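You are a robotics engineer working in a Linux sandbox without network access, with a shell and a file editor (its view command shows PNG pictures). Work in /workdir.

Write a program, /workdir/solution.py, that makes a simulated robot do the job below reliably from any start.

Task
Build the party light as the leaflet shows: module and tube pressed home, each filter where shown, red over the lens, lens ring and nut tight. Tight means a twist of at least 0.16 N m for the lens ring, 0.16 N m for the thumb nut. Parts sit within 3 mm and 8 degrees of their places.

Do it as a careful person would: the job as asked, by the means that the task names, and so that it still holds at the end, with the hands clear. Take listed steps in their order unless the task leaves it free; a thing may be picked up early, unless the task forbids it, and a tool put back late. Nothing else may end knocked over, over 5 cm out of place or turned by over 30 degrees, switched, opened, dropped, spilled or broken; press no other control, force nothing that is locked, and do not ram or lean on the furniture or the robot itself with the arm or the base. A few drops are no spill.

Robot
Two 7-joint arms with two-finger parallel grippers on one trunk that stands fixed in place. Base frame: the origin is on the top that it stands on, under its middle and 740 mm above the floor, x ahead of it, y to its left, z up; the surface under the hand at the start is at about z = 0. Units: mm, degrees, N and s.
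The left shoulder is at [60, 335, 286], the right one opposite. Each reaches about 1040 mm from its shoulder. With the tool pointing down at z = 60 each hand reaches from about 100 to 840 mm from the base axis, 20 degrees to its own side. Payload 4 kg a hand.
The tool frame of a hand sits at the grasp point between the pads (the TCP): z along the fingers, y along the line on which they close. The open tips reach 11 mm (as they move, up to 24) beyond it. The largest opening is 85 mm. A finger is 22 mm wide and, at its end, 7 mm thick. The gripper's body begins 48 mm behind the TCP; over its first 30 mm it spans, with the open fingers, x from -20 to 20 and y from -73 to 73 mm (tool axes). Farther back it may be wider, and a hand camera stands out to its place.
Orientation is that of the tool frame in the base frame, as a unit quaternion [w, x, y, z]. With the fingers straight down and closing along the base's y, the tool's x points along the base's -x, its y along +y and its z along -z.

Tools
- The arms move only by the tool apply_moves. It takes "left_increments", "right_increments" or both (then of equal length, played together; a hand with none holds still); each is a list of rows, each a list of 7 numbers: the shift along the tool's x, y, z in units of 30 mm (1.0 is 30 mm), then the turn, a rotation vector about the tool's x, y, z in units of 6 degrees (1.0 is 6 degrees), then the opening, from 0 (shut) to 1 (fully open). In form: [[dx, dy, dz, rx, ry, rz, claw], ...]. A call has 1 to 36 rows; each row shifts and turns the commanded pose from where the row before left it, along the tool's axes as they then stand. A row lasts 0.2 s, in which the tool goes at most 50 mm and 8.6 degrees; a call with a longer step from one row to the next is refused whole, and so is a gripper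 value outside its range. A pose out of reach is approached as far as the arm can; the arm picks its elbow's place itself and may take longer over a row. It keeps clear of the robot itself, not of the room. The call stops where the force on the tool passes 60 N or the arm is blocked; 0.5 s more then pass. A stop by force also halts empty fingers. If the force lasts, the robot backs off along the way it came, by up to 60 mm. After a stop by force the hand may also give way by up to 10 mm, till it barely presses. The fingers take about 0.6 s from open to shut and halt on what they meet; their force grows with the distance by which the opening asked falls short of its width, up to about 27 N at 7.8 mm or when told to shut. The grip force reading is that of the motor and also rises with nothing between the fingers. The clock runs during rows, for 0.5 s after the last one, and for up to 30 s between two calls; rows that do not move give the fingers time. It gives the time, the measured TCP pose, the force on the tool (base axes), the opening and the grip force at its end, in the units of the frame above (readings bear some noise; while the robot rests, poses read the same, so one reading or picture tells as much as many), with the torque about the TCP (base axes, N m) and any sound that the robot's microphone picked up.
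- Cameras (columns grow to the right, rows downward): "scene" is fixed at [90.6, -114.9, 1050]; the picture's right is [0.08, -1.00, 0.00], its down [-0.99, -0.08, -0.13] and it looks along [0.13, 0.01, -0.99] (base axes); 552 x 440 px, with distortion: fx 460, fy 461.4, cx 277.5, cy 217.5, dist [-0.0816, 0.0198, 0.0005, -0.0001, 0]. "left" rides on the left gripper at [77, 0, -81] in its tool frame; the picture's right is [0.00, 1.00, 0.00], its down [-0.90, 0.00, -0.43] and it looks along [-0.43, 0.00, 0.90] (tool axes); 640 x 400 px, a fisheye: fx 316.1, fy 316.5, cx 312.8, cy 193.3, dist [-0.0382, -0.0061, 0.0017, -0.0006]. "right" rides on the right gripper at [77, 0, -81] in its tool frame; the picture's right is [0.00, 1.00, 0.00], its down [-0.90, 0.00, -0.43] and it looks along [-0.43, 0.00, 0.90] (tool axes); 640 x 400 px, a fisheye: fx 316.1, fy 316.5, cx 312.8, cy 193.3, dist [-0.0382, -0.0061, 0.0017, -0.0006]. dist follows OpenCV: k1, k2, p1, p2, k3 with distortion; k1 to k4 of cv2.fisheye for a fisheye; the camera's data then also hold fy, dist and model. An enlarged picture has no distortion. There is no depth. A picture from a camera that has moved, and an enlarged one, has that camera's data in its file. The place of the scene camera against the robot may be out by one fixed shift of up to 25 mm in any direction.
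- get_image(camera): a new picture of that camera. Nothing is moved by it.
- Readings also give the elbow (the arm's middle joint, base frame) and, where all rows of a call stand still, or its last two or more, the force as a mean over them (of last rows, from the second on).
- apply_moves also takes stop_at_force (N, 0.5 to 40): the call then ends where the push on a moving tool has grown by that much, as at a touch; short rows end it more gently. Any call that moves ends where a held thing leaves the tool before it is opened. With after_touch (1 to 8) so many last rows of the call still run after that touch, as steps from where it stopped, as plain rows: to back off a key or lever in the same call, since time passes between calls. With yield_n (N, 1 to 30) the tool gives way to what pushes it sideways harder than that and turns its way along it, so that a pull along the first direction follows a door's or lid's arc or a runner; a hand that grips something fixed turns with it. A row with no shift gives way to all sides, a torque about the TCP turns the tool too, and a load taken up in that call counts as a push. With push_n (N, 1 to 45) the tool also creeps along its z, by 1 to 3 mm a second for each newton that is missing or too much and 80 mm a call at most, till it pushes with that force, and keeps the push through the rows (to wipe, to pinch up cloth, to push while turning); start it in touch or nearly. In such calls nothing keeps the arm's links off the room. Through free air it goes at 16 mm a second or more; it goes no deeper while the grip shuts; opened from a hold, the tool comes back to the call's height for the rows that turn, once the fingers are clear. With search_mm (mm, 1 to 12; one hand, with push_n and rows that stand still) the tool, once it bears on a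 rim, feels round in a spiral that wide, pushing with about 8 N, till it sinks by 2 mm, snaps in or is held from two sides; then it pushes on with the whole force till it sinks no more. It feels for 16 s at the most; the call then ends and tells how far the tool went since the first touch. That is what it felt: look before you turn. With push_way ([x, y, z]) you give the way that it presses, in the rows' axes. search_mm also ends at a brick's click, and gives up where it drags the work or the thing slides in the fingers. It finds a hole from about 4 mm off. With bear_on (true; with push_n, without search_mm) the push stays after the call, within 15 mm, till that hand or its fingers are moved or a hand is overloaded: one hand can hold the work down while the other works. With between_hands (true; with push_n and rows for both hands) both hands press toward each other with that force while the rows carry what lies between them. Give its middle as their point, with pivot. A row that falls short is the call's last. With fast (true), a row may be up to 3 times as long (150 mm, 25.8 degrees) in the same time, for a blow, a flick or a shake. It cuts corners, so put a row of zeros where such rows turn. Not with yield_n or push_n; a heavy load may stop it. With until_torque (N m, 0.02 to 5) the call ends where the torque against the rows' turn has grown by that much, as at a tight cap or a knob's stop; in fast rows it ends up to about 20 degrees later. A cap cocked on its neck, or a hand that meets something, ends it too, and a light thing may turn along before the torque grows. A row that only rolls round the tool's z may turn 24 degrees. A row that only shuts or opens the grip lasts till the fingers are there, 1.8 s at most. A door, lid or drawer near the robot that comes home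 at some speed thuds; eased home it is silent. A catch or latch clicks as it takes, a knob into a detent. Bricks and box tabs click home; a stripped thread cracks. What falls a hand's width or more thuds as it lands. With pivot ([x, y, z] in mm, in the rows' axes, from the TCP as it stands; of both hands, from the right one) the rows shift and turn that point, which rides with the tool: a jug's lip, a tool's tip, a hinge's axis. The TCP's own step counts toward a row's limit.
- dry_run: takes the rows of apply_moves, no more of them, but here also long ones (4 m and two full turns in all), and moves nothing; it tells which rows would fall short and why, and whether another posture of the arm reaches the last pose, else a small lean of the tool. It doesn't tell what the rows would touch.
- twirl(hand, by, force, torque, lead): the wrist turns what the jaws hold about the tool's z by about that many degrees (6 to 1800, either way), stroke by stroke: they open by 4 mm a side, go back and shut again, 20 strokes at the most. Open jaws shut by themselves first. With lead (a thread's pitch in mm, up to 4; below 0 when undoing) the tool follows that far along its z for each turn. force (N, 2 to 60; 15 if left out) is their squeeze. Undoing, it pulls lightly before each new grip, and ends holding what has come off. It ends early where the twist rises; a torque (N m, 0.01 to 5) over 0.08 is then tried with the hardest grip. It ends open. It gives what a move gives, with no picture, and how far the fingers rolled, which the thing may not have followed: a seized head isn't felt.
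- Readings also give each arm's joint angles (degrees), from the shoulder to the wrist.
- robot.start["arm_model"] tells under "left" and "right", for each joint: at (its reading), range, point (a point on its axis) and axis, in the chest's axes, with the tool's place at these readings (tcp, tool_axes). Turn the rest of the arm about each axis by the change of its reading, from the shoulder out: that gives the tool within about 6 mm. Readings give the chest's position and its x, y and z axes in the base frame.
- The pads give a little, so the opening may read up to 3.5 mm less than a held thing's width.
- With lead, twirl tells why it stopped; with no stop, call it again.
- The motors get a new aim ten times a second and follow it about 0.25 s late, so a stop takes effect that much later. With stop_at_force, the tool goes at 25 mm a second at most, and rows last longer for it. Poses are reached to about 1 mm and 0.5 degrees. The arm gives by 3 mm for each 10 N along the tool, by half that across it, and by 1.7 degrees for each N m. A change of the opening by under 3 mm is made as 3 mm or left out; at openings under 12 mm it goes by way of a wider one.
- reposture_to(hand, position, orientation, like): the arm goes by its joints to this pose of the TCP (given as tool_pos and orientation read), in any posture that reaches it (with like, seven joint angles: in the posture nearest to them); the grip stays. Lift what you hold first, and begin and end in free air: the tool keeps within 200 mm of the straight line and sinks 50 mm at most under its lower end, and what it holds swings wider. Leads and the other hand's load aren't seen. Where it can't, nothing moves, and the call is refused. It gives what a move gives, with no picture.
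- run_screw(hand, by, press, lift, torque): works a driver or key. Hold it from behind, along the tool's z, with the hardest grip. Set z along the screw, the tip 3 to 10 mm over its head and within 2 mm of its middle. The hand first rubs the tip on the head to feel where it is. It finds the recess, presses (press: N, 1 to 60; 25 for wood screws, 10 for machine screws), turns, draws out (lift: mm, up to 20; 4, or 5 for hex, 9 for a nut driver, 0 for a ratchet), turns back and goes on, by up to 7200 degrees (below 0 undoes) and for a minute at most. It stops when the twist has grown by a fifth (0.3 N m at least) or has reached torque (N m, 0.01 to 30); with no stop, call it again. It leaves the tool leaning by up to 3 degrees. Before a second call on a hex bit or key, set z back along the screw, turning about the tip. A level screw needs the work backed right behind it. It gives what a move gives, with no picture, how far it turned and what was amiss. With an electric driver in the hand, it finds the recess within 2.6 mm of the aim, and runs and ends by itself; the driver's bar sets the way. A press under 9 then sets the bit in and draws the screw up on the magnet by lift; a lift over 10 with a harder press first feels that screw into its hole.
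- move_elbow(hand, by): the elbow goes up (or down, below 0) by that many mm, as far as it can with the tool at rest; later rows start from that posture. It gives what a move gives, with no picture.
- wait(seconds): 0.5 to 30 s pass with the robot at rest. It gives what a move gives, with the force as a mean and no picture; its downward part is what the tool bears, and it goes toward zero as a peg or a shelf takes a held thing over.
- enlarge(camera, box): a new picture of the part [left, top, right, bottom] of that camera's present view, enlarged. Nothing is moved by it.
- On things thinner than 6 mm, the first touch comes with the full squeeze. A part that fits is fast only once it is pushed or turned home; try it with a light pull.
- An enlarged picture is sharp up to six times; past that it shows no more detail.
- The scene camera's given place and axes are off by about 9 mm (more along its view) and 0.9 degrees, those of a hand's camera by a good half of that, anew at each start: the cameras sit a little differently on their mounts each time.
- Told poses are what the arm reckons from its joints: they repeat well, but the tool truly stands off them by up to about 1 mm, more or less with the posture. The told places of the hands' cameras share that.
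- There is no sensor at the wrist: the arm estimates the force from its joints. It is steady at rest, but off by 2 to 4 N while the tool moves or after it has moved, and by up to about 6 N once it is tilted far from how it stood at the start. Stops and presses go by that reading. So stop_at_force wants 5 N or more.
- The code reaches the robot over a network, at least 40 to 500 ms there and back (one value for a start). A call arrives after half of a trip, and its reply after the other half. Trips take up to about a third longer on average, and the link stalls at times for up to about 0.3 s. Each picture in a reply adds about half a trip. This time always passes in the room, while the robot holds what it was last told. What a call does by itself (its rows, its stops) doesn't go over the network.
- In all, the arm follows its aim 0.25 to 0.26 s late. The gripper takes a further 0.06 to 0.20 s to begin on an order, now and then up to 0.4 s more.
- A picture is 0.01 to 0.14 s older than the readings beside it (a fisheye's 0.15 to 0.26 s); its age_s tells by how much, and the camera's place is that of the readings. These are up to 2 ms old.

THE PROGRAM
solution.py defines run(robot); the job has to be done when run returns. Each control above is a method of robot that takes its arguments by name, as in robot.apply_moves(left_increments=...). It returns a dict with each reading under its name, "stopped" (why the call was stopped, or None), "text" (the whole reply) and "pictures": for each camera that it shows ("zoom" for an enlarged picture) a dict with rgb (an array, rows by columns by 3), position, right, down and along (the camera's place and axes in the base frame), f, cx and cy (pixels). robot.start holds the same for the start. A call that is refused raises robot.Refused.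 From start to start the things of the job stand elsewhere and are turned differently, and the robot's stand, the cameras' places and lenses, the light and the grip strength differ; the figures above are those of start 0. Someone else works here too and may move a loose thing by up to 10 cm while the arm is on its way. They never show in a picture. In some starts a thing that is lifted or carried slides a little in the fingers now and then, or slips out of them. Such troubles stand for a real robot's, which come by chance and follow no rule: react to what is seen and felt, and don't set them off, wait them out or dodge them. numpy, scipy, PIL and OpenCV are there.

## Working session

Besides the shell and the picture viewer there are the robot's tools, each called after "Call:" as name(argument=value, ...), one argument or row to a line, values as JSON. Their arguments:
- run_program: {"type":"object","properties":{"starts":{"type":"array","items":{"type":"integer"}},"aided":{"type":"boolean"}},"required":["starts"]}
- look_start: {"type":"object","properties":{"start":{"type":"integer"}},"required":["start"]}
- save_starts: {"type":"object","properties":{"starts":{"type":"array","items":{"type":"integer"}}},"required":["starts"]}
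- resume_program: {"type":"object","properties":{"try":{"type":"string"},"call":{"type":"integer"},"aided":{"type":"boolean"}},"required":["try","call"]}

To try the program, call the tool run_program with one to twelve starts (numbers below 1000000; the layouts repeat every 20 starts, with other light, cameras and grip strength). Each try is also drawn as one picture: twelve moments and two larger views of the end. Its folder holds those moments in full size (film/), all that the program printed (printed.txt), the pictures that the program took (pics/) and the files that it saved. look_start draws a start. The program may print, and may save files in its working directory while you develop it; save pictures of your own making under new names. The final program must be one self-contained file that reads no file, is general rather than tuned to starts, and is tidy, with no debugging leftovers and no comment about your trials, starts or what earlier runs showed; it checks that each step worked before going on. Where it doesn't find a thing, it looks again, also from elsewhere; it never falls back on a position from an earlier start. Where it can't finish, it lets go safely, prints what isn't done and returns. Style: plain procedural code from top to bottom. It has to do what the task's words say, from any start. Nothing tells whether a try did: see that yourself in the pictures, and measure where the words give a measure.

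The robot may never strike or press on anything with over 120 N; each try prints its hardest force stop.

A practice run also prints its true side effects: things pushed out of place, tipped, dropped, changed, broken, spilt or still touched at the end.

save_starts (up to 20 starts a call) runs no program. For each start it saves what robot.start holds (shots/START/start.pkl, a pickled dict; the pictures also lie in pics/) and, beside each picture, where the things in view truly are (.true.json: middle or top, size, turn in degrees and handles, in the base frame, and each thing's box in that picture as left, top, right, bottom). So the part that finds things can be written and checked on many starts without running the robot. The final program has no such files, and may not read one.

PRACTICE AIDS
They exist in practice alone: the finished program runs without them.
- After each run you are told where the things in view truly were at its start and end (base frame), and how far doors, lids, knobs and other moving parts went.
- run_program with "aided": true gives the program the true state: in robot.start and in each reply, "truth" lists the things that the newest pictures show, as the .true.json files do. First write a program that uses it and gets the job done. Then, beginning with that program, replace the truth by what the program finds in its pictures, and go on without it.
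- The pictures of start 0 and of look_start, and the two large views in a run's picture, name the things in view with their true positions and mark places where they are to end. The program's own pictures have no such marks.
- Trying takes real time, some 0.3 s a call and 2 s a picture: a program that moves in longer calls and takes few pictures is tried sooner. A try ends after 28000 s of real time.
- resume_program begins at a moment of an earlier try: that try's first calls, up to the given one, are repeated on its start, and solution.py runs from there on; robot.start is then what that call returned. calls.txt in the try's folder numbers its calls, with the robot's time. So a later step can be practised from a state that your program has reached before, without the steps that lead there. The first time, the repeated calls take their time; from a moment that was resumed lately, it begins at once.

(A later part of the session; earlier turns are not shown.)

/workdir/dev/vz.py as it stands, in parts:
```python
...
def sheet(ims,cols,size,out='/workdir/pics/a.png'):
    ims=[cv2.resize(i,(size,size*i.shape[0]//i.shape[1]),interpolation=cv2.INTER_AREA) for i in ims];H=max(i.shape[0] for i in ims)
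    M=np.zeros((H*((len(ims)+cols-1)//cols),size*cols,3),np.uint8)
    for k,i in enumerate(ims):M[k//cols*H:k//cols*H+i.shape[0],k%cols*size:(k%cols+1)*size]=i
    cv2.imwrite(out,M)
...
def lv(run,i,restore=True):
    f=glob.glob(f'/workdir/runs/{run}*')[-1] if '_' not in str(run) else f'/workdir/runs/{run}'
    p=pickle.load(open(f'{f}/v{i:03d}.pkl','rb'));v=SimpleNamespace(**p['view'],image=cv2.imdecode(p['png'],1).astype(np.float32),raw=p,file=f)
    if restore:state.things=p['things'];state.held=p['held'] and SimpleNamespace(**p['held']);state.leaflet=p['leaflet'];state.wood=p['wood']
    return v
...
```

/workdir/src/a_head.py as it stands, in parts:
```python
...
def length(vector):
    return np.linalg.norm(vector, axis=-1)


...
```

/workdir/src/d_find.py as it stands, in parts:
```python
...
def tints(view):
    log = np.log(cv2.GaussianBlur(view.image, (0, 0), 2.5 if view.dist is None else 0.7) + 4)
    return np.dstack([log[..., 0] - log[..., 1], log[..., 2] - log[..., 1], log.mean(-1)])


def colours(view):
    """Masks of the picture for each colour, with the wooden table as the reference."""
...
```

```bash
cd /workdir && grep -v "pads" runs/028_start7/log.txt | cut -c1-120 | sed -n '201,420p' | awk 'NR<40 || /!|fit|truth|TROUBLE/ || $4>0.2' | head -90; for r in runs/01[0-9]_start7 runs/020_start7; do echo "== $r"; sed -n '/^def run/,$p' $r/solution.py | grep -n -i "push_n\|twirl" | head -5; done
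```

```text
 384.5    twist 1360 -0.04 [0.8, 0.2, 4.0] [307.6, -128.1, 101.5] 43.9
 385.6    twist 1400 -0.04 [1.0, -3.1, 3.4] [307.9, -129.4, 101.8] 43.9
 386.7    twist 1440 0.03 [-1.9, -1.9, 7.3] [305.5, -129.7, 102.1] 43.9
 394.6    twist 1480 0.03 [-1.5, 1.7, 6.1] [307.3, -128.1, 101.3] 44.4
 395.7    twist 1520 0.12 [-0.2, -2.4, 4.5] [307.1, -129.7, 101.5] 44.4
 396.8    twist 1560 0.04 [-1.4, -1.4, 5.1] [305.8, -129.6, 102.2] 43.9
 404.8    twist 1600 0.08 [0.4, -0.2, 4.0] [307.1, -128.2, 100.9] 43.7
 405.9    twist 1640 0.04 [-0.3, -1.3, 2.9] [307.2, -129.3, 101.0] 43.7
 407.0    twist 1680 0.14 [-0.4, -4.8, 3.7] [306.1, -130.0, 101.2] 43.7
 415.0    twist 1720 -0.03 [0.5, 0.4, 5.3] [307.3, -127.9, 101.5] 44.4
 416.1    twist 1760 0.16 [0.8, -2.6, 5.1] [307.3, -129.5, 101.4] 44.4
 417.2    twist 1800 0.09 [0.1, -3.5, 4.1] [306.0, -129.6, 101.6] 44.4
 425.2    twist 1840 0.11 [-0.5, 0.7, 2.8] [307.7, -128.3, 101.3] 43.9
 426.3    twist 1880 -0.06 [-0.2, -2.8, 5.2] [307.0, -129.2, 101.4] 43.9
 427.4    twist 1920 0.03 [-0.2, -2.1, 4.7] [306.2, -129.1, 102.0] 43.9
 435.4    twist 1960 -0.04 [1.0, 0.9, 3.2] [307.3, -128.1, 101.2] 43.9
 436.4    twist 2000 0.18 [0.2, -3.1, 4.8] [307.7, -129.5, 101.1] 43.9
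 437.6    twist 2040 0.11 [-0.6, -3.0, 4.7] [305.8, -129.6, 101.9] 43.9
 445.6    twist 2080 0.00 [1.6, -0.1, 5.5] [307.3, -128.2, 101.7] 44.4
 446.6    twist 2120 -0.02 [1.5, -2.4, 4.3] [306.9, -129.3, 102.1] 44.4
 447.8    twist 2160 -0.01 [-1.1, -1.8, 6.9] [305.7, -129.0, 102.3] 44.4
 456.2    twist 2200 0.08 [0.8, 1.0, 6.0] [307.4, -127.9, 101.8] 43.7
 457.3    twist 2240 0.07 [1.0, -1.6, 5.3] [307.7, -129.7, 101.7] 43.7
 458.4    twist 2280 -0.03 [-0.9, -2.7, 6.1] [306.2, -130.1, 102.2] 43.7
 466.4    twist 2320 0.03 [1.1, 0.7, 3.6] [306.9, -128.2, 101.3] 44.4
 467.5    twist 2360 0.06 [1.9, -2.6, 5.3] [307.1, -129.1, 101.4] 44.4
 468.6    twist 2400 0.05 [-0.1, -2.9, 5.0] [305.5, -129.2, 101.9] 44.4
 476.5    twist 2440 0.00 [1.2, 1.0, 5.1] [307.8, -128.1, 101.3] 43.9
 477.6    twist 2480 -0.05 [0.5, -1.2, 3.8] [307.3, -129.6, 101.5] 43.9
 478.9    twist 2520 0.00 [-0.4, -1.5, 4.8] [306.1, -129.1, 102.1] 43.9
 486.7    twist 2560 0.06 [1.6, -1.3, 3.6] [307.4, -128.1, 101.3] 43.7
 487.8    twist 2600 0.08 [0.0, -2.5, 3.6] [307.4, -129.6, 101.3] 43.7
 488.9    twist 2640 -0.03 [-1.0, -4.1, 4.8] [305.8, -129.9, 101.8] 43.7
 497.0    twist 2680 0.11 [0.6, 0.2, 4.6] [307.6, -128.0, 101.0] 44.4
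 498.1    twist 2720 -0.04 [0.5, -2.4, 4.3] [307.4, -129.5, 101.2] 44.4
 499.2    twist 2760 -0.01 [-1.3, -3.7, 4.6] [305.8, -130.0, 101.8] 44.4
 507.0    twist 2800 0.01 [0.0, -0.1, 6.4] [307.3, -127.9, 101.7] 43.9
 508.1    twist 2840 -0.02 [0.1, -2.0, 4.5] [307.3, -129.4, 101.8] 43.9
 509.2    twist 2880 0.10 [-0.3, -2.9, 3.9] [306.2, -129.5, 102.4] 43.9
 656.9 tighten TROUBLE the ring does not get tight
 659.6 travel left [ 307.2 -127.   190.   412.9    0. ]
 662.5 measure_base left housing
 662.5   truth housing ([268.0, -120.0, 66.0], 166.0, 0, [0.0, 132.0])
 662.5   fit 39 housing [ 306.3 -122.5    0. ] moved [-0.9  4.5  0. ] [ 0.   0.  -0.6] q 0.56
 673.5    twist 120 0.42 [0.6, -6.4, 5.8] [306.6, -126.0, 103.2] 43.9
 704.8    twist 480 0.27 [-2.5, -3.1, 9.2] [305.4, -125.5, 103.3] 44.4
 716.0    twist 600 0.28 [-1.9, -4.3, 6.1] [305.9, -125.8, 102.6] 44.4
 737.2    twist 840 0.29 [-1.8, -3.2, 7.3] [305.5, -125.9, 102.2] 44.4
1064.9 tighten TROUBLE the ring does not get tight
1066.7 tighten TROUBLE no room to turn the ring
1068.0 tighten TROUBLE no room to turn the ring
1068.0 tighten TROUBLE no room to turn the ring
1068.0 tighten TROUBLE no room to turn the ring
== runs/010_start7
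10:    still(h,10,'push',push_n=25);print('z',pose(h)[0][2]-zg);tr('lens tube')
20:    still(h,5,'push',push_n=8);print('z',pose(h)[0][2]-zg);tr('lens ring')
== runs/011_start7
4:    still(h,5,'search',push_n=8,search_mm=4);tr('lens ring')
7:        r=note(robot.twirl(hand=h,by=90 if k<2 else 360,force=15,torque=0.25,lead=2));say(r,h,'twirl');qq(h)
== runs/012_start7
9:    rel(h,[(0,0,0,-10)]*5,'back',push_n=5);tr('lens ring','lens tube')
11:        rel(h,[(0,0,0,10)]*10,'turn',push_n=5,until_torque=0.25);tr('lens ring','lens tube','party light housing')
== runs/013_start7
== runs/014_start7
== runs/015_start7
15:        still(h,5,'search',push_n=8,search_mm=3);print('z',pose(h)[0][2]-zg);tr('filter wheel');break
== runs/016_start7
14:        still(h,5,'search',push_n=8,search_mm=3);print('z',pose(h)[0][2]-zg);tr('filter wheel');break
== runs/017_start7
== runs/018_start7
== runs/019_start7
== runs/020_start7
6:        r=note(robot.twirl(hand=h,by=1080,force=15,lead=1,torque=0.25));say(r,h,'twirl');tr('thumb nut','filter wheel');print(time.time()-t, yawof(h))
```

```bash
cd /workdir && for r in runs/01[0-9]_start7 runs/020_start7; do echo "== $r $(wc -l < $r/printed.txt)"; done; grep -l "pop" runs/0[01]*/printed.txt
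```

```text
== runs/010_start7 37
== runs/011_start7 23
== runs/012_start7 63
== runs/013_start7 25
== runs/014_start7 32
== runs/015_start7 29
== runs/016_start7 27
== runs/017_start7 44
== runs/018_start7 34
== runs/019_start7 37
== runs/020_start7 22
runs/011_start7/printed.txt
runs/012_start7/printed.txt
```

```bash
cd /workdir && for r in 011 012 013 014; do echo "=== $r"; sed -n '/^def run/,$p' runs/${r}_start7/solution.py | cut -c1-220; cut -c1-260 runs/${r}_start7/printed.txt | head -42; done
```

```text
=== 011
def run(robot):
    init(robot);g.claw['left']=0
    h='left';S=np.array([305.8,-128.8,0])
    still(h,5,'search',push_n=8,search_mm=4);tr('lens ring')
    zoom(h,S+UP*90,40,'m0');qq(h)
    for k in range(4):
        r=note(robot.twirl(hand=h,by=90 if k<2 else 360,force=15,torque=0.25,lead=2));say(r,h,'twirl');qq(h)
        zoom(h,S+UP*90,40,f'm{k+1}');tr('lens ring','lens tube','party light housing')
search [ 306.9 -128.4  110.3] F [1.7, 3.6, 7.9] M [0.23, 0.03, 0.08] w 42.8 37.5 t 96.3 None ['the left tool went since the first touch: [0.6, -0.1, 0.4]', 'heard: pop']
    lens ring ([307.0, -129.0, 87.0], -67.0, 1, [78.0, 96.0])
     q [ 46.5  43.1 -26.1  86.2  21.6  55.9 -70.9] model [ 61.82  39.92   0.    87.01   0.27  53.2  -54.08]
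twirl [ 309.2 -129.1  109.1] F [5.6, -0.1, 6.2] M [0.04, 0.52, -0.03] w 63.7 0.1 t 103.8 None ['fingers rolled: 90.0', 'strokes: 2']
     q [ 39.   46.9 -39.2  85.6  31.5  59.   12.2] model [61.01 40.16  0.   86.79 -1.04 53.11 37.48]
    lens ring ([306.0, -128.0, 87.0], -157.0, 0, [79.0, 95.0])
    lens tube ([306.0, -128.0, 62.0], -127.0, 0, [41.0, 83.0])
    party light housing ([269.0, -123.0, 66.0], 173.0, 0, [0.0, 132.0])
twirl [ 303.9 -128.1  109.3] F [-0.1, 1.0, 0.3] M [-0.21, 0.24, 0.05] w 63.9 0.0 t 111.6 None ['fingers rolled: 90.0', 'strokes: 2']
     q [ 33.7  52.2 -53.2  85.4  43.8  65.6  92.9] model [ 61.98  40.14   0.    86.79   0.02  53.74 126.27]
    lens ring ([306.0, -128.0, 87.0], 112.0, 0, [79.0, 95.0])
    lens tube ([306.0, -128.0, 62.0], 143.0, 0, [41.0, 83.0])
    party light housing ([269.0, -123.0, 66.0], 173.0, 0, [0.0, 132.0])
twirl [ 309.2 -128.7  119.2] F [-0.3, -0.5, 0.3] M [-0.05, 0.15, 0.03] w 0.0 32.0 t 169.7 the grip shut on nothing ['fingers rolled: 260.0', 'strokes: 2', 'stopped: the grip shut on nothing']
     q [ 48.6  41.9 -20.6  84.7  14.6  57.1  15. ] model [60.68 39.83  0.   85.23 -1.64 55.86 27.73]
    lens ring ([302.0, -128.0, 87.0], -142.0, 0, [79.0, 95.0])
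    lens tube ([302.0, -128.0, 62.0], -110.0, 0, [41.0, 83.0])
    party light housing ([265.0, -123.0, 66.0], 172.0, 0, [0.0, 132.0])
twirl [ 309.2 -128.7  119.2] F [-0.3, -0.4, 0.3] M [-0.06, 0.15, 0.02] w 0.0 32.1 t 172.1 the jaws are shut, and hold nothing ['fingers rolled: 0.0', 'strokes: 0', 'stopped: the jaws are shut, and hold nothing']
     q [ 48.6  41.9 -20.6  84.7  14.6  57.1  15. ] model [60.68 39.83  0.   85.23 -1.64 55.86 27.73]
    lens ring ([302.0, -128.0, 87.0], -142.0, 0, [79.0, 95.0])
    lens tube ([302.0, -128.0, 62.0], -110.0, 0, [41.0, 83.0])
    party light housing ([265.0, -123.0, 66.0], 172.0, 0, [0.0, 132.0])
=== 012
def run(robot):
    init(robot);g.claw['left']=0
    h='left';S=np.array([305.8,-128.8,0])
    rel(h,[(-0.2,-1.6,0,0)]+[(0,0,0,0)]*3);tr('lens ring')
    for k in range(7):
        r=rel(h,[(0,0,2,0)],'dn',stop_at_force=6);tr('lens ring','lens tube')
        if r['stopped']:break
    zoom(h,S+UP*90,40,'m0');qq(h)
    rel(h,[(0,0,0,-10)]*5,'back',push_n=5);tr('lens ring','lens tube')
    for k in range(5):
        rel(h,[(0,0,0,10)]*10,'turn',push_n=5,until_torque=0.25);tr('lens ring','lens tube','party light housing')
        grip(h,0.62)
        rel(h,[(0,0,0,-20)]*5,'back')
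        grip(h,0)
    zoom(h,S+UP*90,40,'m1');qq(h)
 [ 306.3 -128.3  116.2] F [-0.2, 0.3, 0.9] M [-0.06, 0.13, -0.01] w 44.4 39.9 t 77.6 None []
    lens ring ([306.0, -129.0, 98.0], -61.0, 1, [89.0, 106.0])
dn [ 306.3 -128.   113.6] F [-0.1, 0.3, 1.4] M [-0.12, 0.13, 0.05] w 44.4 40.0 t 78.4 None []
    lens ring ([306.0, -129.0, 95.0], -61.0, 1, [87.0, 104.0])
    lens tube ([306.0, -129.0, 61.0], -119.0, 0, [40.0, 82.0])
dn [ 305.9 -128.   112.6] F [0.4, 1.0, 1.7] M [-0.14, 0.16, 0.02] w 44.4 39.4 t 79.3 None []
    lens ring ([305.0, -129.0, 94.0], -61.0, 1, [86.0, 103.0])
    lens tube ([306.0, -129.0, 61.0], -119.0, 0, [40.0, 82.0])
dn [ 305.9 -128.   110.3] F [-0.2, 1.2, 1.5] M [-0.21, 0.04, 0.06] w 44.4 39.2 t 80.1 None []
    lens ring ([305.0, -129.0, 92.0], -61.0, 1, [83.0, 100.0])
    lens tube ([306.0, -129.0, 61.0], -119.0, 0, [40.0, 82.0])
dn [ 306.2 -128.   108.3] F [0.6, 1.2, 1.5] M [-0.25, 0.14, -0.05] w 44.4 38.9 t 81.0 None []
    lens ring ([305.0, -129.0, 90.0], -61.0, 1, [81.0, 98.0])
    lens tube ([306.0, -129.0, 61.0], -119.0, 0, [40.0, 82.0])
dn [ 306.3 -127.6  106.1] F [2.0, -0.3, 0.9] M [-0.23, 0.14, -0.01] w 44.4 39.6 t 82.6 None []
    lens ring ([306.0, -129.0, 88.0], -61.0, 0, [80.0, 96.0])
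    lens tube ([306.0, -129.0, 61.0], -119.0, 0, [40.0, 82.0])
dn [ 305.9 -127.3  104.4] F [1.3, -0.1, 1.5] M [-0.23, 0.09, 0.08] w 44.4 39.5 t 83.4 None ['heard: pop']
    lens ring ([305.0, -128.0, 86.0], -61.0, 1, [78.0, 95.0])
    lens tube ([305.0, -128.0, 61.0], -119.0, 1, [40.0, 83.0])
dn [ 306.1 -127.5  104.3] F [0.9, 0.9, 4.9] M [-0.15, 0.14, 0.05] w 44.4 39.7 t 84.2 None []
    lens ring ([305.0, -128.0, 86.0], -61.0, 1, [78.0, 94.0])
    lens tube ([306.0, -129.0, 61.0], -119.0, 0, [40.0, 82.0])
     q [ 45.2  43.7 -27.5  87.   22.3  54.8 -72.2] model [ 61.42  40.25   0.    87.71  -0.65  52.09 -54.03]
back [ 306.1 -127.3  104.2] F [1.3, 0.7, 4.7] M [-0.25, 0.08, 0.04] w 44.4 39.3 t 86.4 None []
    lens ring ([306.0, -129.0, 86.0], -11.0, 0, [78.0, 94.0])
    lens tube ([306.0, -129.0, 61.0], -72.0, 0, [40.0, 82.0])
turn [ 306.3 -127.9  103.9] F [2.5, -0.8, 4.6] M [0.03, -0.04, 0.06] w 44.4 39.0 t 89.7 None []
    lens ring ([306.0, -128.0, 86.0], -111.0, 0, [77.0, 94.0])
    lens tube ([306.0, -128.0, 61.0], -74.0, 0, [40.0, 82.0])
    party light housing ([268.0, -124.0, 66.0], 173.0, 0, [0.0, 132.0])
grip [ 306.1 -127.9  103.8] F [-0.3, 0.1, 0.9] M [-0.05, 0.13, -0.05] w 53.1 0.0 t 91.3 None ['heard: snap']
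back [ 306.2 -127.1  101.2] F [-0.9, -0.4, -0.3] M [0.01, 0.05, 0.03] w 53.1 0.0 t 93.8 None []
grip [ 306.4 -127.3  101.6] F [-0.8, -0.1, 0.0] M [-0.06, 0.09, -0.04] w 43.9 39.8 t 95.6 None []
turn [ 306.1 -128.3  101.3] F [-1.4, 1.1, 4.4] M [-0.32, -0.13, 0.08] w 43.9 40.4 t 100.9 None []
    lens ring ([306.0, -128.0, 85.0], 149.0, 0, [77.0, 93.0])
    lens tube ([306.0, -129.0, 61.0], -74.0, 0, [40.0, 82.0])
    party light housing ([268.0, -124.0, 66.0], 173.0, 0, [0.0, 132.0])
grip [ 306.  -128.3  101.2] F [-1.0, 2.0, -0.2] M [-0.33, 0.02, 0.04] w 52.9 0.0 t 102.4 None []
back [ 306.  -128.3   98.8] F [-0.5, 0.4, -0.4] M [-0.09, 0.07, 0.12] w 52.9 0.1 t 104.2 None []
grip [ 306.1 -127.3   99. ] F [-1.5, -2.0, 0.3] M [-0.25, 0.1, 0.07] w 44.4 39.4 t 106.2 None []
turn [ 306.1 -128.6   98.4] F [-0.4, -1.9, 5.6] M [0.08, 0.36, 0.09] w 43.9 39.5 t 109.4 None []
=== 013
def run(robot):
    init(robot);g.claw['left']=0
    h='left';S=np.array([305.8,-128.8,0])
    grip(h,0.62);rel(h,[(0,0,-6,0)]);grip(h,0)
    for k in range(22):
        r=rel(h,[(0,0,0,1 if k<10 else 3)]+[(0,0,0,0)]*2,quiet=True);line(h,r,'lens ring','lens tube','party light housing')
grip [ 306.6 -128.6   91.5] F [-0.4, -0.4, 0.9] M [0.09, 0.0, 0.09] w 53.1 0.0 t 136.4 None []
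 [ 307.6 -128.7   98. ] F [0.5, 0.1, 0.3] M [-0.08, 0.16, -0.1] w 53.1 0.1 t 137.2 None []
grip [ 305.9 -127.4   97.8] F [-0.9, 3.1, 1.5] M [0.07, 0.32, -0.07] w 44.4 40.1 t 138.8 None []
yaw 53.7 z 97.8 Fz 1.7 Mz 0.0 w 44.4 [(-141.0, 76.0), (-74.0, 40.0), (173.0, 0.0)] []
yaw 52.9 z 97.8 Fz 2.1 Mz 0.06 w 44.4 [(-142.0, 76.0), (-74.0, 40.0), (173.0, 0.0)] []
yaw 52.0 z 97.8 Fz 1.6 Mz 0.15 w 44.4 [(-142.0, 76.0), (-74.0, 40.0), (173.0, 0.0)] []
yaw 50.9 z 97.8 Fz 1.6 Mz 0.03 w 44.4 [(-144.0, 76.0), (-74.0, 40.0), (173.0, 0.0)] []
yaw 50.1 z 97.8 Fz 1.8 Mz 0.14 w 44.4 [(-144.0, 76.0), (-74.0, 40.0), (173.0, 0.0)] []
yaw 48.8 z 97.8 Fz 1.6 Mz 0.02 w 44.4 [(-146.0, 76.0), (-74.0, 40.0), (173.0, 0.0)] []
yaw 47.8 z 97.8 Fz 1.5 Mz -0.02 w 44.4 [(-146.0, 76.0), (-74.0, 40.0), (173.0, 0.0)] []
yaw 46.9 z 97.7 Fz 0.8 Mz 0.01 w 44.4 [(-147.0, 76.0), (-74.0, 40.0), (173.0, 0.0)] []
yaw 45.9 z 97.7 Fz 1.3 Mz 0.1 w 44.4 [(-148.0, 76.0), (-74.0, 40.0), (173.0, 0.0)] []
yaw 44.7 z 97.7 Fz 1.6 Mz 0.1 w 44.4 [(-150.0, 76.0), (-74.0, 40.0), (173.0, 0.0)] []
yaw 41.8 z 97.7 Fz 1.7 Mz 0.02 w 44.4 [(-152.0, 76.0), (-74.0, 40.0), (173.0, 0.0)] []
yaw 39.0 z 97.7 Fz 1.3 Mz 0.01 w 44.4 [(-155.0, 76.0), (-74.0, 40.0), (173.0, 0.0)] []
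yaw 35.9 z 97.6 Fz 1.3 Mz 0.04 w 44.4 [(-158.0, 76.0), (-74.0, 40.0), (173.0, 0.0)] []
yaw 32.8 z 97.6 Fz 1.0 Mz 0.1 w 44.4 [(-162.0, 76.0), (-74.0, 40.0), (173.0, 0.0)] []
yaw 29.9 z 97.6 Fz 0.9 Mz 0.11 w 44.4 [(-165.0, 76.0), (-74.0, 40.0), (173.0, 0.0)] []
yaw 26.8 z 97.5 Fz 1.1 Mz 0.05 w 44.4 [(-168.0, 76.0), (-74.0, 40.0), (173.0, 0.0)] []
yaw 23.7 z 97.5 Fz 0.8 Mz 0.11 w 44.4 [(-171.0, 76.0), (-74.0, 40.0), (173.0, 0.0)] []
yaw 20.7 z 97.5 Fz 0.8 Mz 0.0 w 44.4 [(-174.0, 76.0), (-74.0, 40.0), (173.0, 0.0)] []
yaw 17.9 z 97.5 Fz 0.6 Mz 0.03 w 44.4 [(-177.0, 76.0), (-74.0, 40.0), (173.0, 0.0)] []
yaw 14.9 z 97.4 Fz 0.4 Mz 0.1 w 44.4 [(-180.0, 76.0), (-74.0, 40.0), (173.0, 0.0)] []
yaw 11.8 z 97.4 Fz -0.3 Mz -0.03 w 44.4 [(177.0, 76.0), (-74.0, 40.0), (173.0, 0.0)] []
yaw 8.9 z 97.4 Fz -0.1 Mz 0.04 w 44.4 [(174.0, 76.0), (-74.0, 40.0), (173.0, 0.0)] []
=== 014
def run(robot):
    init(robot);g.claw['left']=0
    h='left';S=np.array([305.8,-128.8,0])
    n=0
    for s in range(8):
        while yawof(h)>-55:
            a=10 if n==0 else 2
            r=rel(h,[(0,0,a/360*2,a)],quiet=True)
            if n or r[h+'_moment'][2]>0.2 or yawof(h)<-55:line(h,r,'lens ring','lens tube','party light housing')
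            if n or r[h+'_moment'][2]>0.25:n+=1
            if n>14:break
        if n>14:break
        grip(h,0.62);rel(h,[(0,0,0,-(50-yawof(h))/5)]*5,quiet=True);grip(h,0);qq(h)
yaw -61.1 z 97.4 Fz 0.3 Mz 0.03 w 44.4 [(104.0, 75.0), (-115.0, 40.0), (173.0, 0.0)] []
grip [ 306.7 -128.6   97.3] F [-0.5, 0.7, -0.3] M [-0.23, 0.01, -0.01] w 53.1 0.0 t 173.1 None ['heard: snap']
grip [ 306.1 -128.5   97.8] F [-2.2, 3.3, 2.0] M [-0.11, 0.23, 0.05] w 44.4 39.8 t 177.3 None []
     q [ 99.7  65.8  81.8  89.5 -65.7  83.  -63.5] model [  61.57   40.87    0.     87.9    -0.44   51.25 -111.35]
yaw -60.0 z 97.4 Fz 2.7 Mz 0.25 w 44.4 [(-6.0, 75.0), (-115.0, 40.0), (173.0, 0.0)] []
grip [ 305.8 -128.4   97.4] F [-1.2, 1.2, 0.1] M [-0.25, -0.09, 0.18] w 53.1 0.1 t 188.2 None []
grip [ 306.  -128.2   96.5] F [-1.8, 2.6, 1.7] M [-0.22, 0.14, 0.02] w 44.4 39.5 t 192.2 None []
     q [ 99.8  66.5  82.7  89.8 -66.5  83.6 -62.9] model [  61.57   40.95    0.     88.04   -0.44   51.03 -111.19]
yaw 19.7 z 96.4 Fz 0.3 Mz 0.23 w 44.4 [(-36.0, 75.0), (-115.0, 40.0), (173.0, 0.0)] []
yaw -60.0 z 96.0 Fz 1.9 Mz 0.02 w 44.4 [(-116.0, 75.0), (-115.0, 40.0), (173.0, 0.0)] []
grip [ 306.  -128.3   96. ] F [0.0, 0.9, -0.4] M [-0.19, 0.11, 0.01] w 53.1 0.0 t 203.1 None []
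grip [ 306.  -128.1   95.3] F [-2.1, 0.7, 0.9] M [0.02, 0.12, 0.01] w 44.4 39.3 t 207.3 None []
     q [ 99.9  67.5  83.9  89.7 -67.5  84.7 -62.3] model [  61.56   41.11    0.     87.98   -0.43   51.04 -111.09]
yaw -59.8 z 94.8 Fz 3.8 Mz 0.2 w 44.4 [(134.0, 74.0), (-115.0, 40.0), (173.0, 0.0)] []
grip [ 306.  -128.7   93.6] F [-0.2, 1.1, 0.6] M [-0.28, 0.08, -0.01] w 53.1 0.1 t 217.9 None []
grip [ 306.3 -128.2   94.6] F [-0.5, 3.3, 2.1] M [-0.18, 0.34, -0.04] w 43.9 39.1 t 222.2 None []
     q [ 99.8  68.3  84.8  89.8 -68.5  85.8 -61.8] model [  61.33   41.14    0.     88.08   -0.88   50.82 -110.68]
yaw 40.5 z 94.6 Fz 3.0 Mz 0.35 w 43.9 [(125.0, 74.0), (-116.0, 40.0), (173.0, 0.0)] []
yaw 38.4 z 94.6 Fz 3.6 Mz 0.32 w 43.9 [(123.0, 74.0), (-116.0, 40.0), (173.0, 0.0)] []
yaw 36.5 z 94.5 Fz 3.9 Mz 0.21 w 43.9 [(122.0, 74.0), (-116.0, 40.0), (173.0, 0.0)] []
yaw 34.6 z 94.4 Fz 3.4 Mz 0.32 w 43.9 [(122.0, 74.0), (-116.0, 40.0), (173.0, 0.0)] []
yaw 32.7 z 94.4 Fz 1.8 Mz 0.47 w 43.7 [(121.0, 74.0), (-117.0, 40.0), (173.0, 0.0)] []
yaw 30.9 z 94.4 Fz 1.4 Mz 0.54 w 43.7 [(119.0, 74.0), (-118.0, 40.0), (173.0, 0.0)] []
yaw 29.0 z 94.4 Fz 3.7 Mz 0.47 w 43.7 [(118.0, 74.0), (-119.0, 40.0), (173.0, 0.0)] []
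yaw 26.7 z 94.4 Fz 1.4 Mz 0.54 w 43.7 [(116.0, 74.0), (-121.0, 40.0), (173.0, 0.0)] []
yaw 25.0 z 94.3 Fz 1.4 Mz 0.49 w 43.7 [(115.0, 74.0), (-122.0, 40.0), (173.0, 0.0)] []
yaw 22.8 z 94.3 Fz 0.6 Mz 0.55 w 43.7 [(113.0, 74.0), (-124.0, 40.0), (173.0, 0.0)] []
yaw 20.6 z 94.3 Fz 0.9 Mz 0.46 w 43.7 [(111.0, 74.0), (-126.0, 40.0), (173.0, 0.0)] []
yaw 18.8 z 94.3 Fz 0.1 Mz 0.62 w 43.7 [(110.0, 74.0), (-128.0, 40.0), (173.0, 0.0)] []
yaw 16.7 z 94.3 Fz 0.1 Mz 0.54 w 43.7 [(108.0, 74.0), (-130.0, 40.0), (173.0, 0.0)] []
yaw 14.9 z 94.3 Fz 0.0 Mz 0.44 w 43.7 [(106.0, 74.0), (-131.0, 40.0), (173.0, 0.0)] []
yaw 12.7 z 94.3 Fz 0.4 Mz 0.43 w 43.7 [(104.0, 74.0), (-133.0, 40.0), (173.0, 0.0)] []
```

```bash
cd /workdir && ls -l --time-style=full-iso runs/028_start7/{solution.py,v001.pkl,v020.pkl,v038.pkl,v039.pkl,log.txt,film.png} runs/028_start2/{solution.py,v001.pkl,log.txt,film.png} runs/025_start*/{v001.pkl,log.txt} | cut -c24-; sed -n 1,140p runs/028_start7/calls.txt | cut -c1-110 | awk 'NR%1==0' | head -70
```

```text
t    5153 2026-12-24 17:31:14.005505625 +0000 runs/025_start1/log.txt
t  380190 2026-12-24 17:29:55.418099149 +0000 runs/025_start1/v001.pkl
t    5893 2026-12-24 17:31:38.179292098 +0000 runs/025_start10/log.txt
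t  388963 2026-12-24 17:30:19.607939340 +0000 runs/025_start10/v001.pkl
t    6285 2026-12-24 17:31:45.151152311 +0000 runs/025_start11/log.txt
t  379543 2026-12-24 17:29:58.413430423 +0000 runs/025_start11/v001.pkl
t    7208 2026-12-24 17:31:40.264482123 +0000 runs/025_start12/log.txt
t  277906 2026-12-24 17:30:16.445010334 +0000 runs/025_start12/v001.pkl
t   20227 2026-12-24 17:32:50.759288839 +0000 runs/025_start16/log.txt
t  341925 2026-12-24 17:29:56.308589225 +0000 runs/025_start16/v001.pkl
t    6917 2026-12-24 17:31:43.379291864 +0000 runs/025_start3/log.txt
t  336550 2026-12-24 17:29:58.680257658 +0000 runs/025_start3/v001.pkl
t 1281881 1970-01-01 00:00:00.000000000 +0000 runs/028_start2/film.png
t   11643 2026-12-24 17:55:18.495228313 +0000 runs/028_start2/log.txt
t   54071 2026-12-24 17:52:49.818377942 +0000 runs/028_start2/solution.py
t  367516 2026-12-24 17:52:52.979008494 +0000 runs/028_start2/v001.pkl
t 1335937 1970-01-01 00:00:00.000000000 +0000 runs/028_start7/film.png
t   33431 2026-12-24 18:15:04.619175046 +0000 runs/028_start7/log.txt
t   54071 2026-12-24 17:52:48.991043046 +0000 runs/028_start7/solution.py
t  309309 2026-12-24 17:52:52.133746967 +0000 runs/028_start7/v001.pkl
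t  372549 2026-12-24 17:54:37.770088419 +0000 runs/028_start7/v020.pkl
t  441721 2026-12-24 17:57:45.507141932 +0000 runs/028_start7/v038.pkl
t  440334 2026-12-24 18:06:11.558140198 +0000 runs/028_start7/v039.pkl
1 1.5 s apply_moves
2 1.6 s get_image
3 3.1 s apply_moves
4 3.2 s get_image
5 9.1 s reposture_to
6 13.4 s reposture_to
7 14.2 s apply_moves
8 22.2 s reposture_to
9 23.0 s apply_moves
10 25.8 s reposture_to
11 28.4 s reposture_to
12 29.7 s apply_moves
13 30.5 s apply_moves
14 30.7 s enlarge
15 32.8 s get_image
16 35.4 s enlarge
17 36.4 s enlarge
18 37.3 s enlarge
19 37.8 s enlarge
20 38.2 s enlarge
21 38.8 s enlarge
22 39.3 s enlarge
23 39.7 s enlarge
24 40.1 s enlarge
25 43.0 s reposture_to
26 44.2 s apply_moves
27 45.1 s apply_moves
28 45.2 s get_image
29 46.4 s enlarge
30 47.5 s enlarge
31 47.9 s enlarge
32 49.1 s apply_moves
33 53.1 s reposture_to
34 56.9 s reposture_to
35 57.8 s apply_moves
36 61.6 s reposture_to
37 65.4 s reposture_to
38 66.7 s apply_moves
39 67.5 s apply_moves
40 67.7 s enlarge
41 70.0 s get_image
42 71.7 s apply_moves
43 72.5 s apply_moves
44 76.5 s reposture_to
45 80.4 s reposture_to
46 81.2 s apply_moves
47 89.0 s reposture_to
48 91.2 s apply_moves
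49 91.3 s enlarge
50 92.4 s apply_moves
51 95.4 s apply_moves
52 96.7 s apply_moves
53 97.9 s apply_moves
54 100.7 s apply_moves
55 102.3 s apply_moves
56 110.0 s reposture_to
57 111.3 s apply_moves
58 112.7 s apply_moves
59 112.8 s get_image
60 113.5 s enlarge
61 115.3 s apply_moves
62 118.5 s reposture_to
63 120.8 s apply_moves
64 120.9 s enlarge
65 121.9 s apply_moves
66 124.9 s apply_moves
67 126.0 s apply_moves
68 128.4 s apply_moves
69 129.8 s apply_moves
70 140.2 s reposture_to
```

```bash
cd /workdir && cat > dev/t10.py <<'E'
exec(open('/workdir/dev/vz.py').read())
ims=[]
for run,i in [('028_start2',4),('028_start7',4),('025_start12',4),('025_start16',4)]:
    v=lv(run,i);m=colours(v)
    ims.append(v.image[...,::-1].astype(np.uint8))
    t=tints(v);g=length(np.stack(np.gradient(cv2.GaussianBlur(t[...,2],(0,0),.7)),-1))
    o=np.dstack([m['table']*120,m['table']*120,np.clip(g*3000,0,255)]).astype(np.uint8);ims.append(o)
sheet(ims,4,480)
E
python3 dev/t10.py
```

```text
(no output)
```

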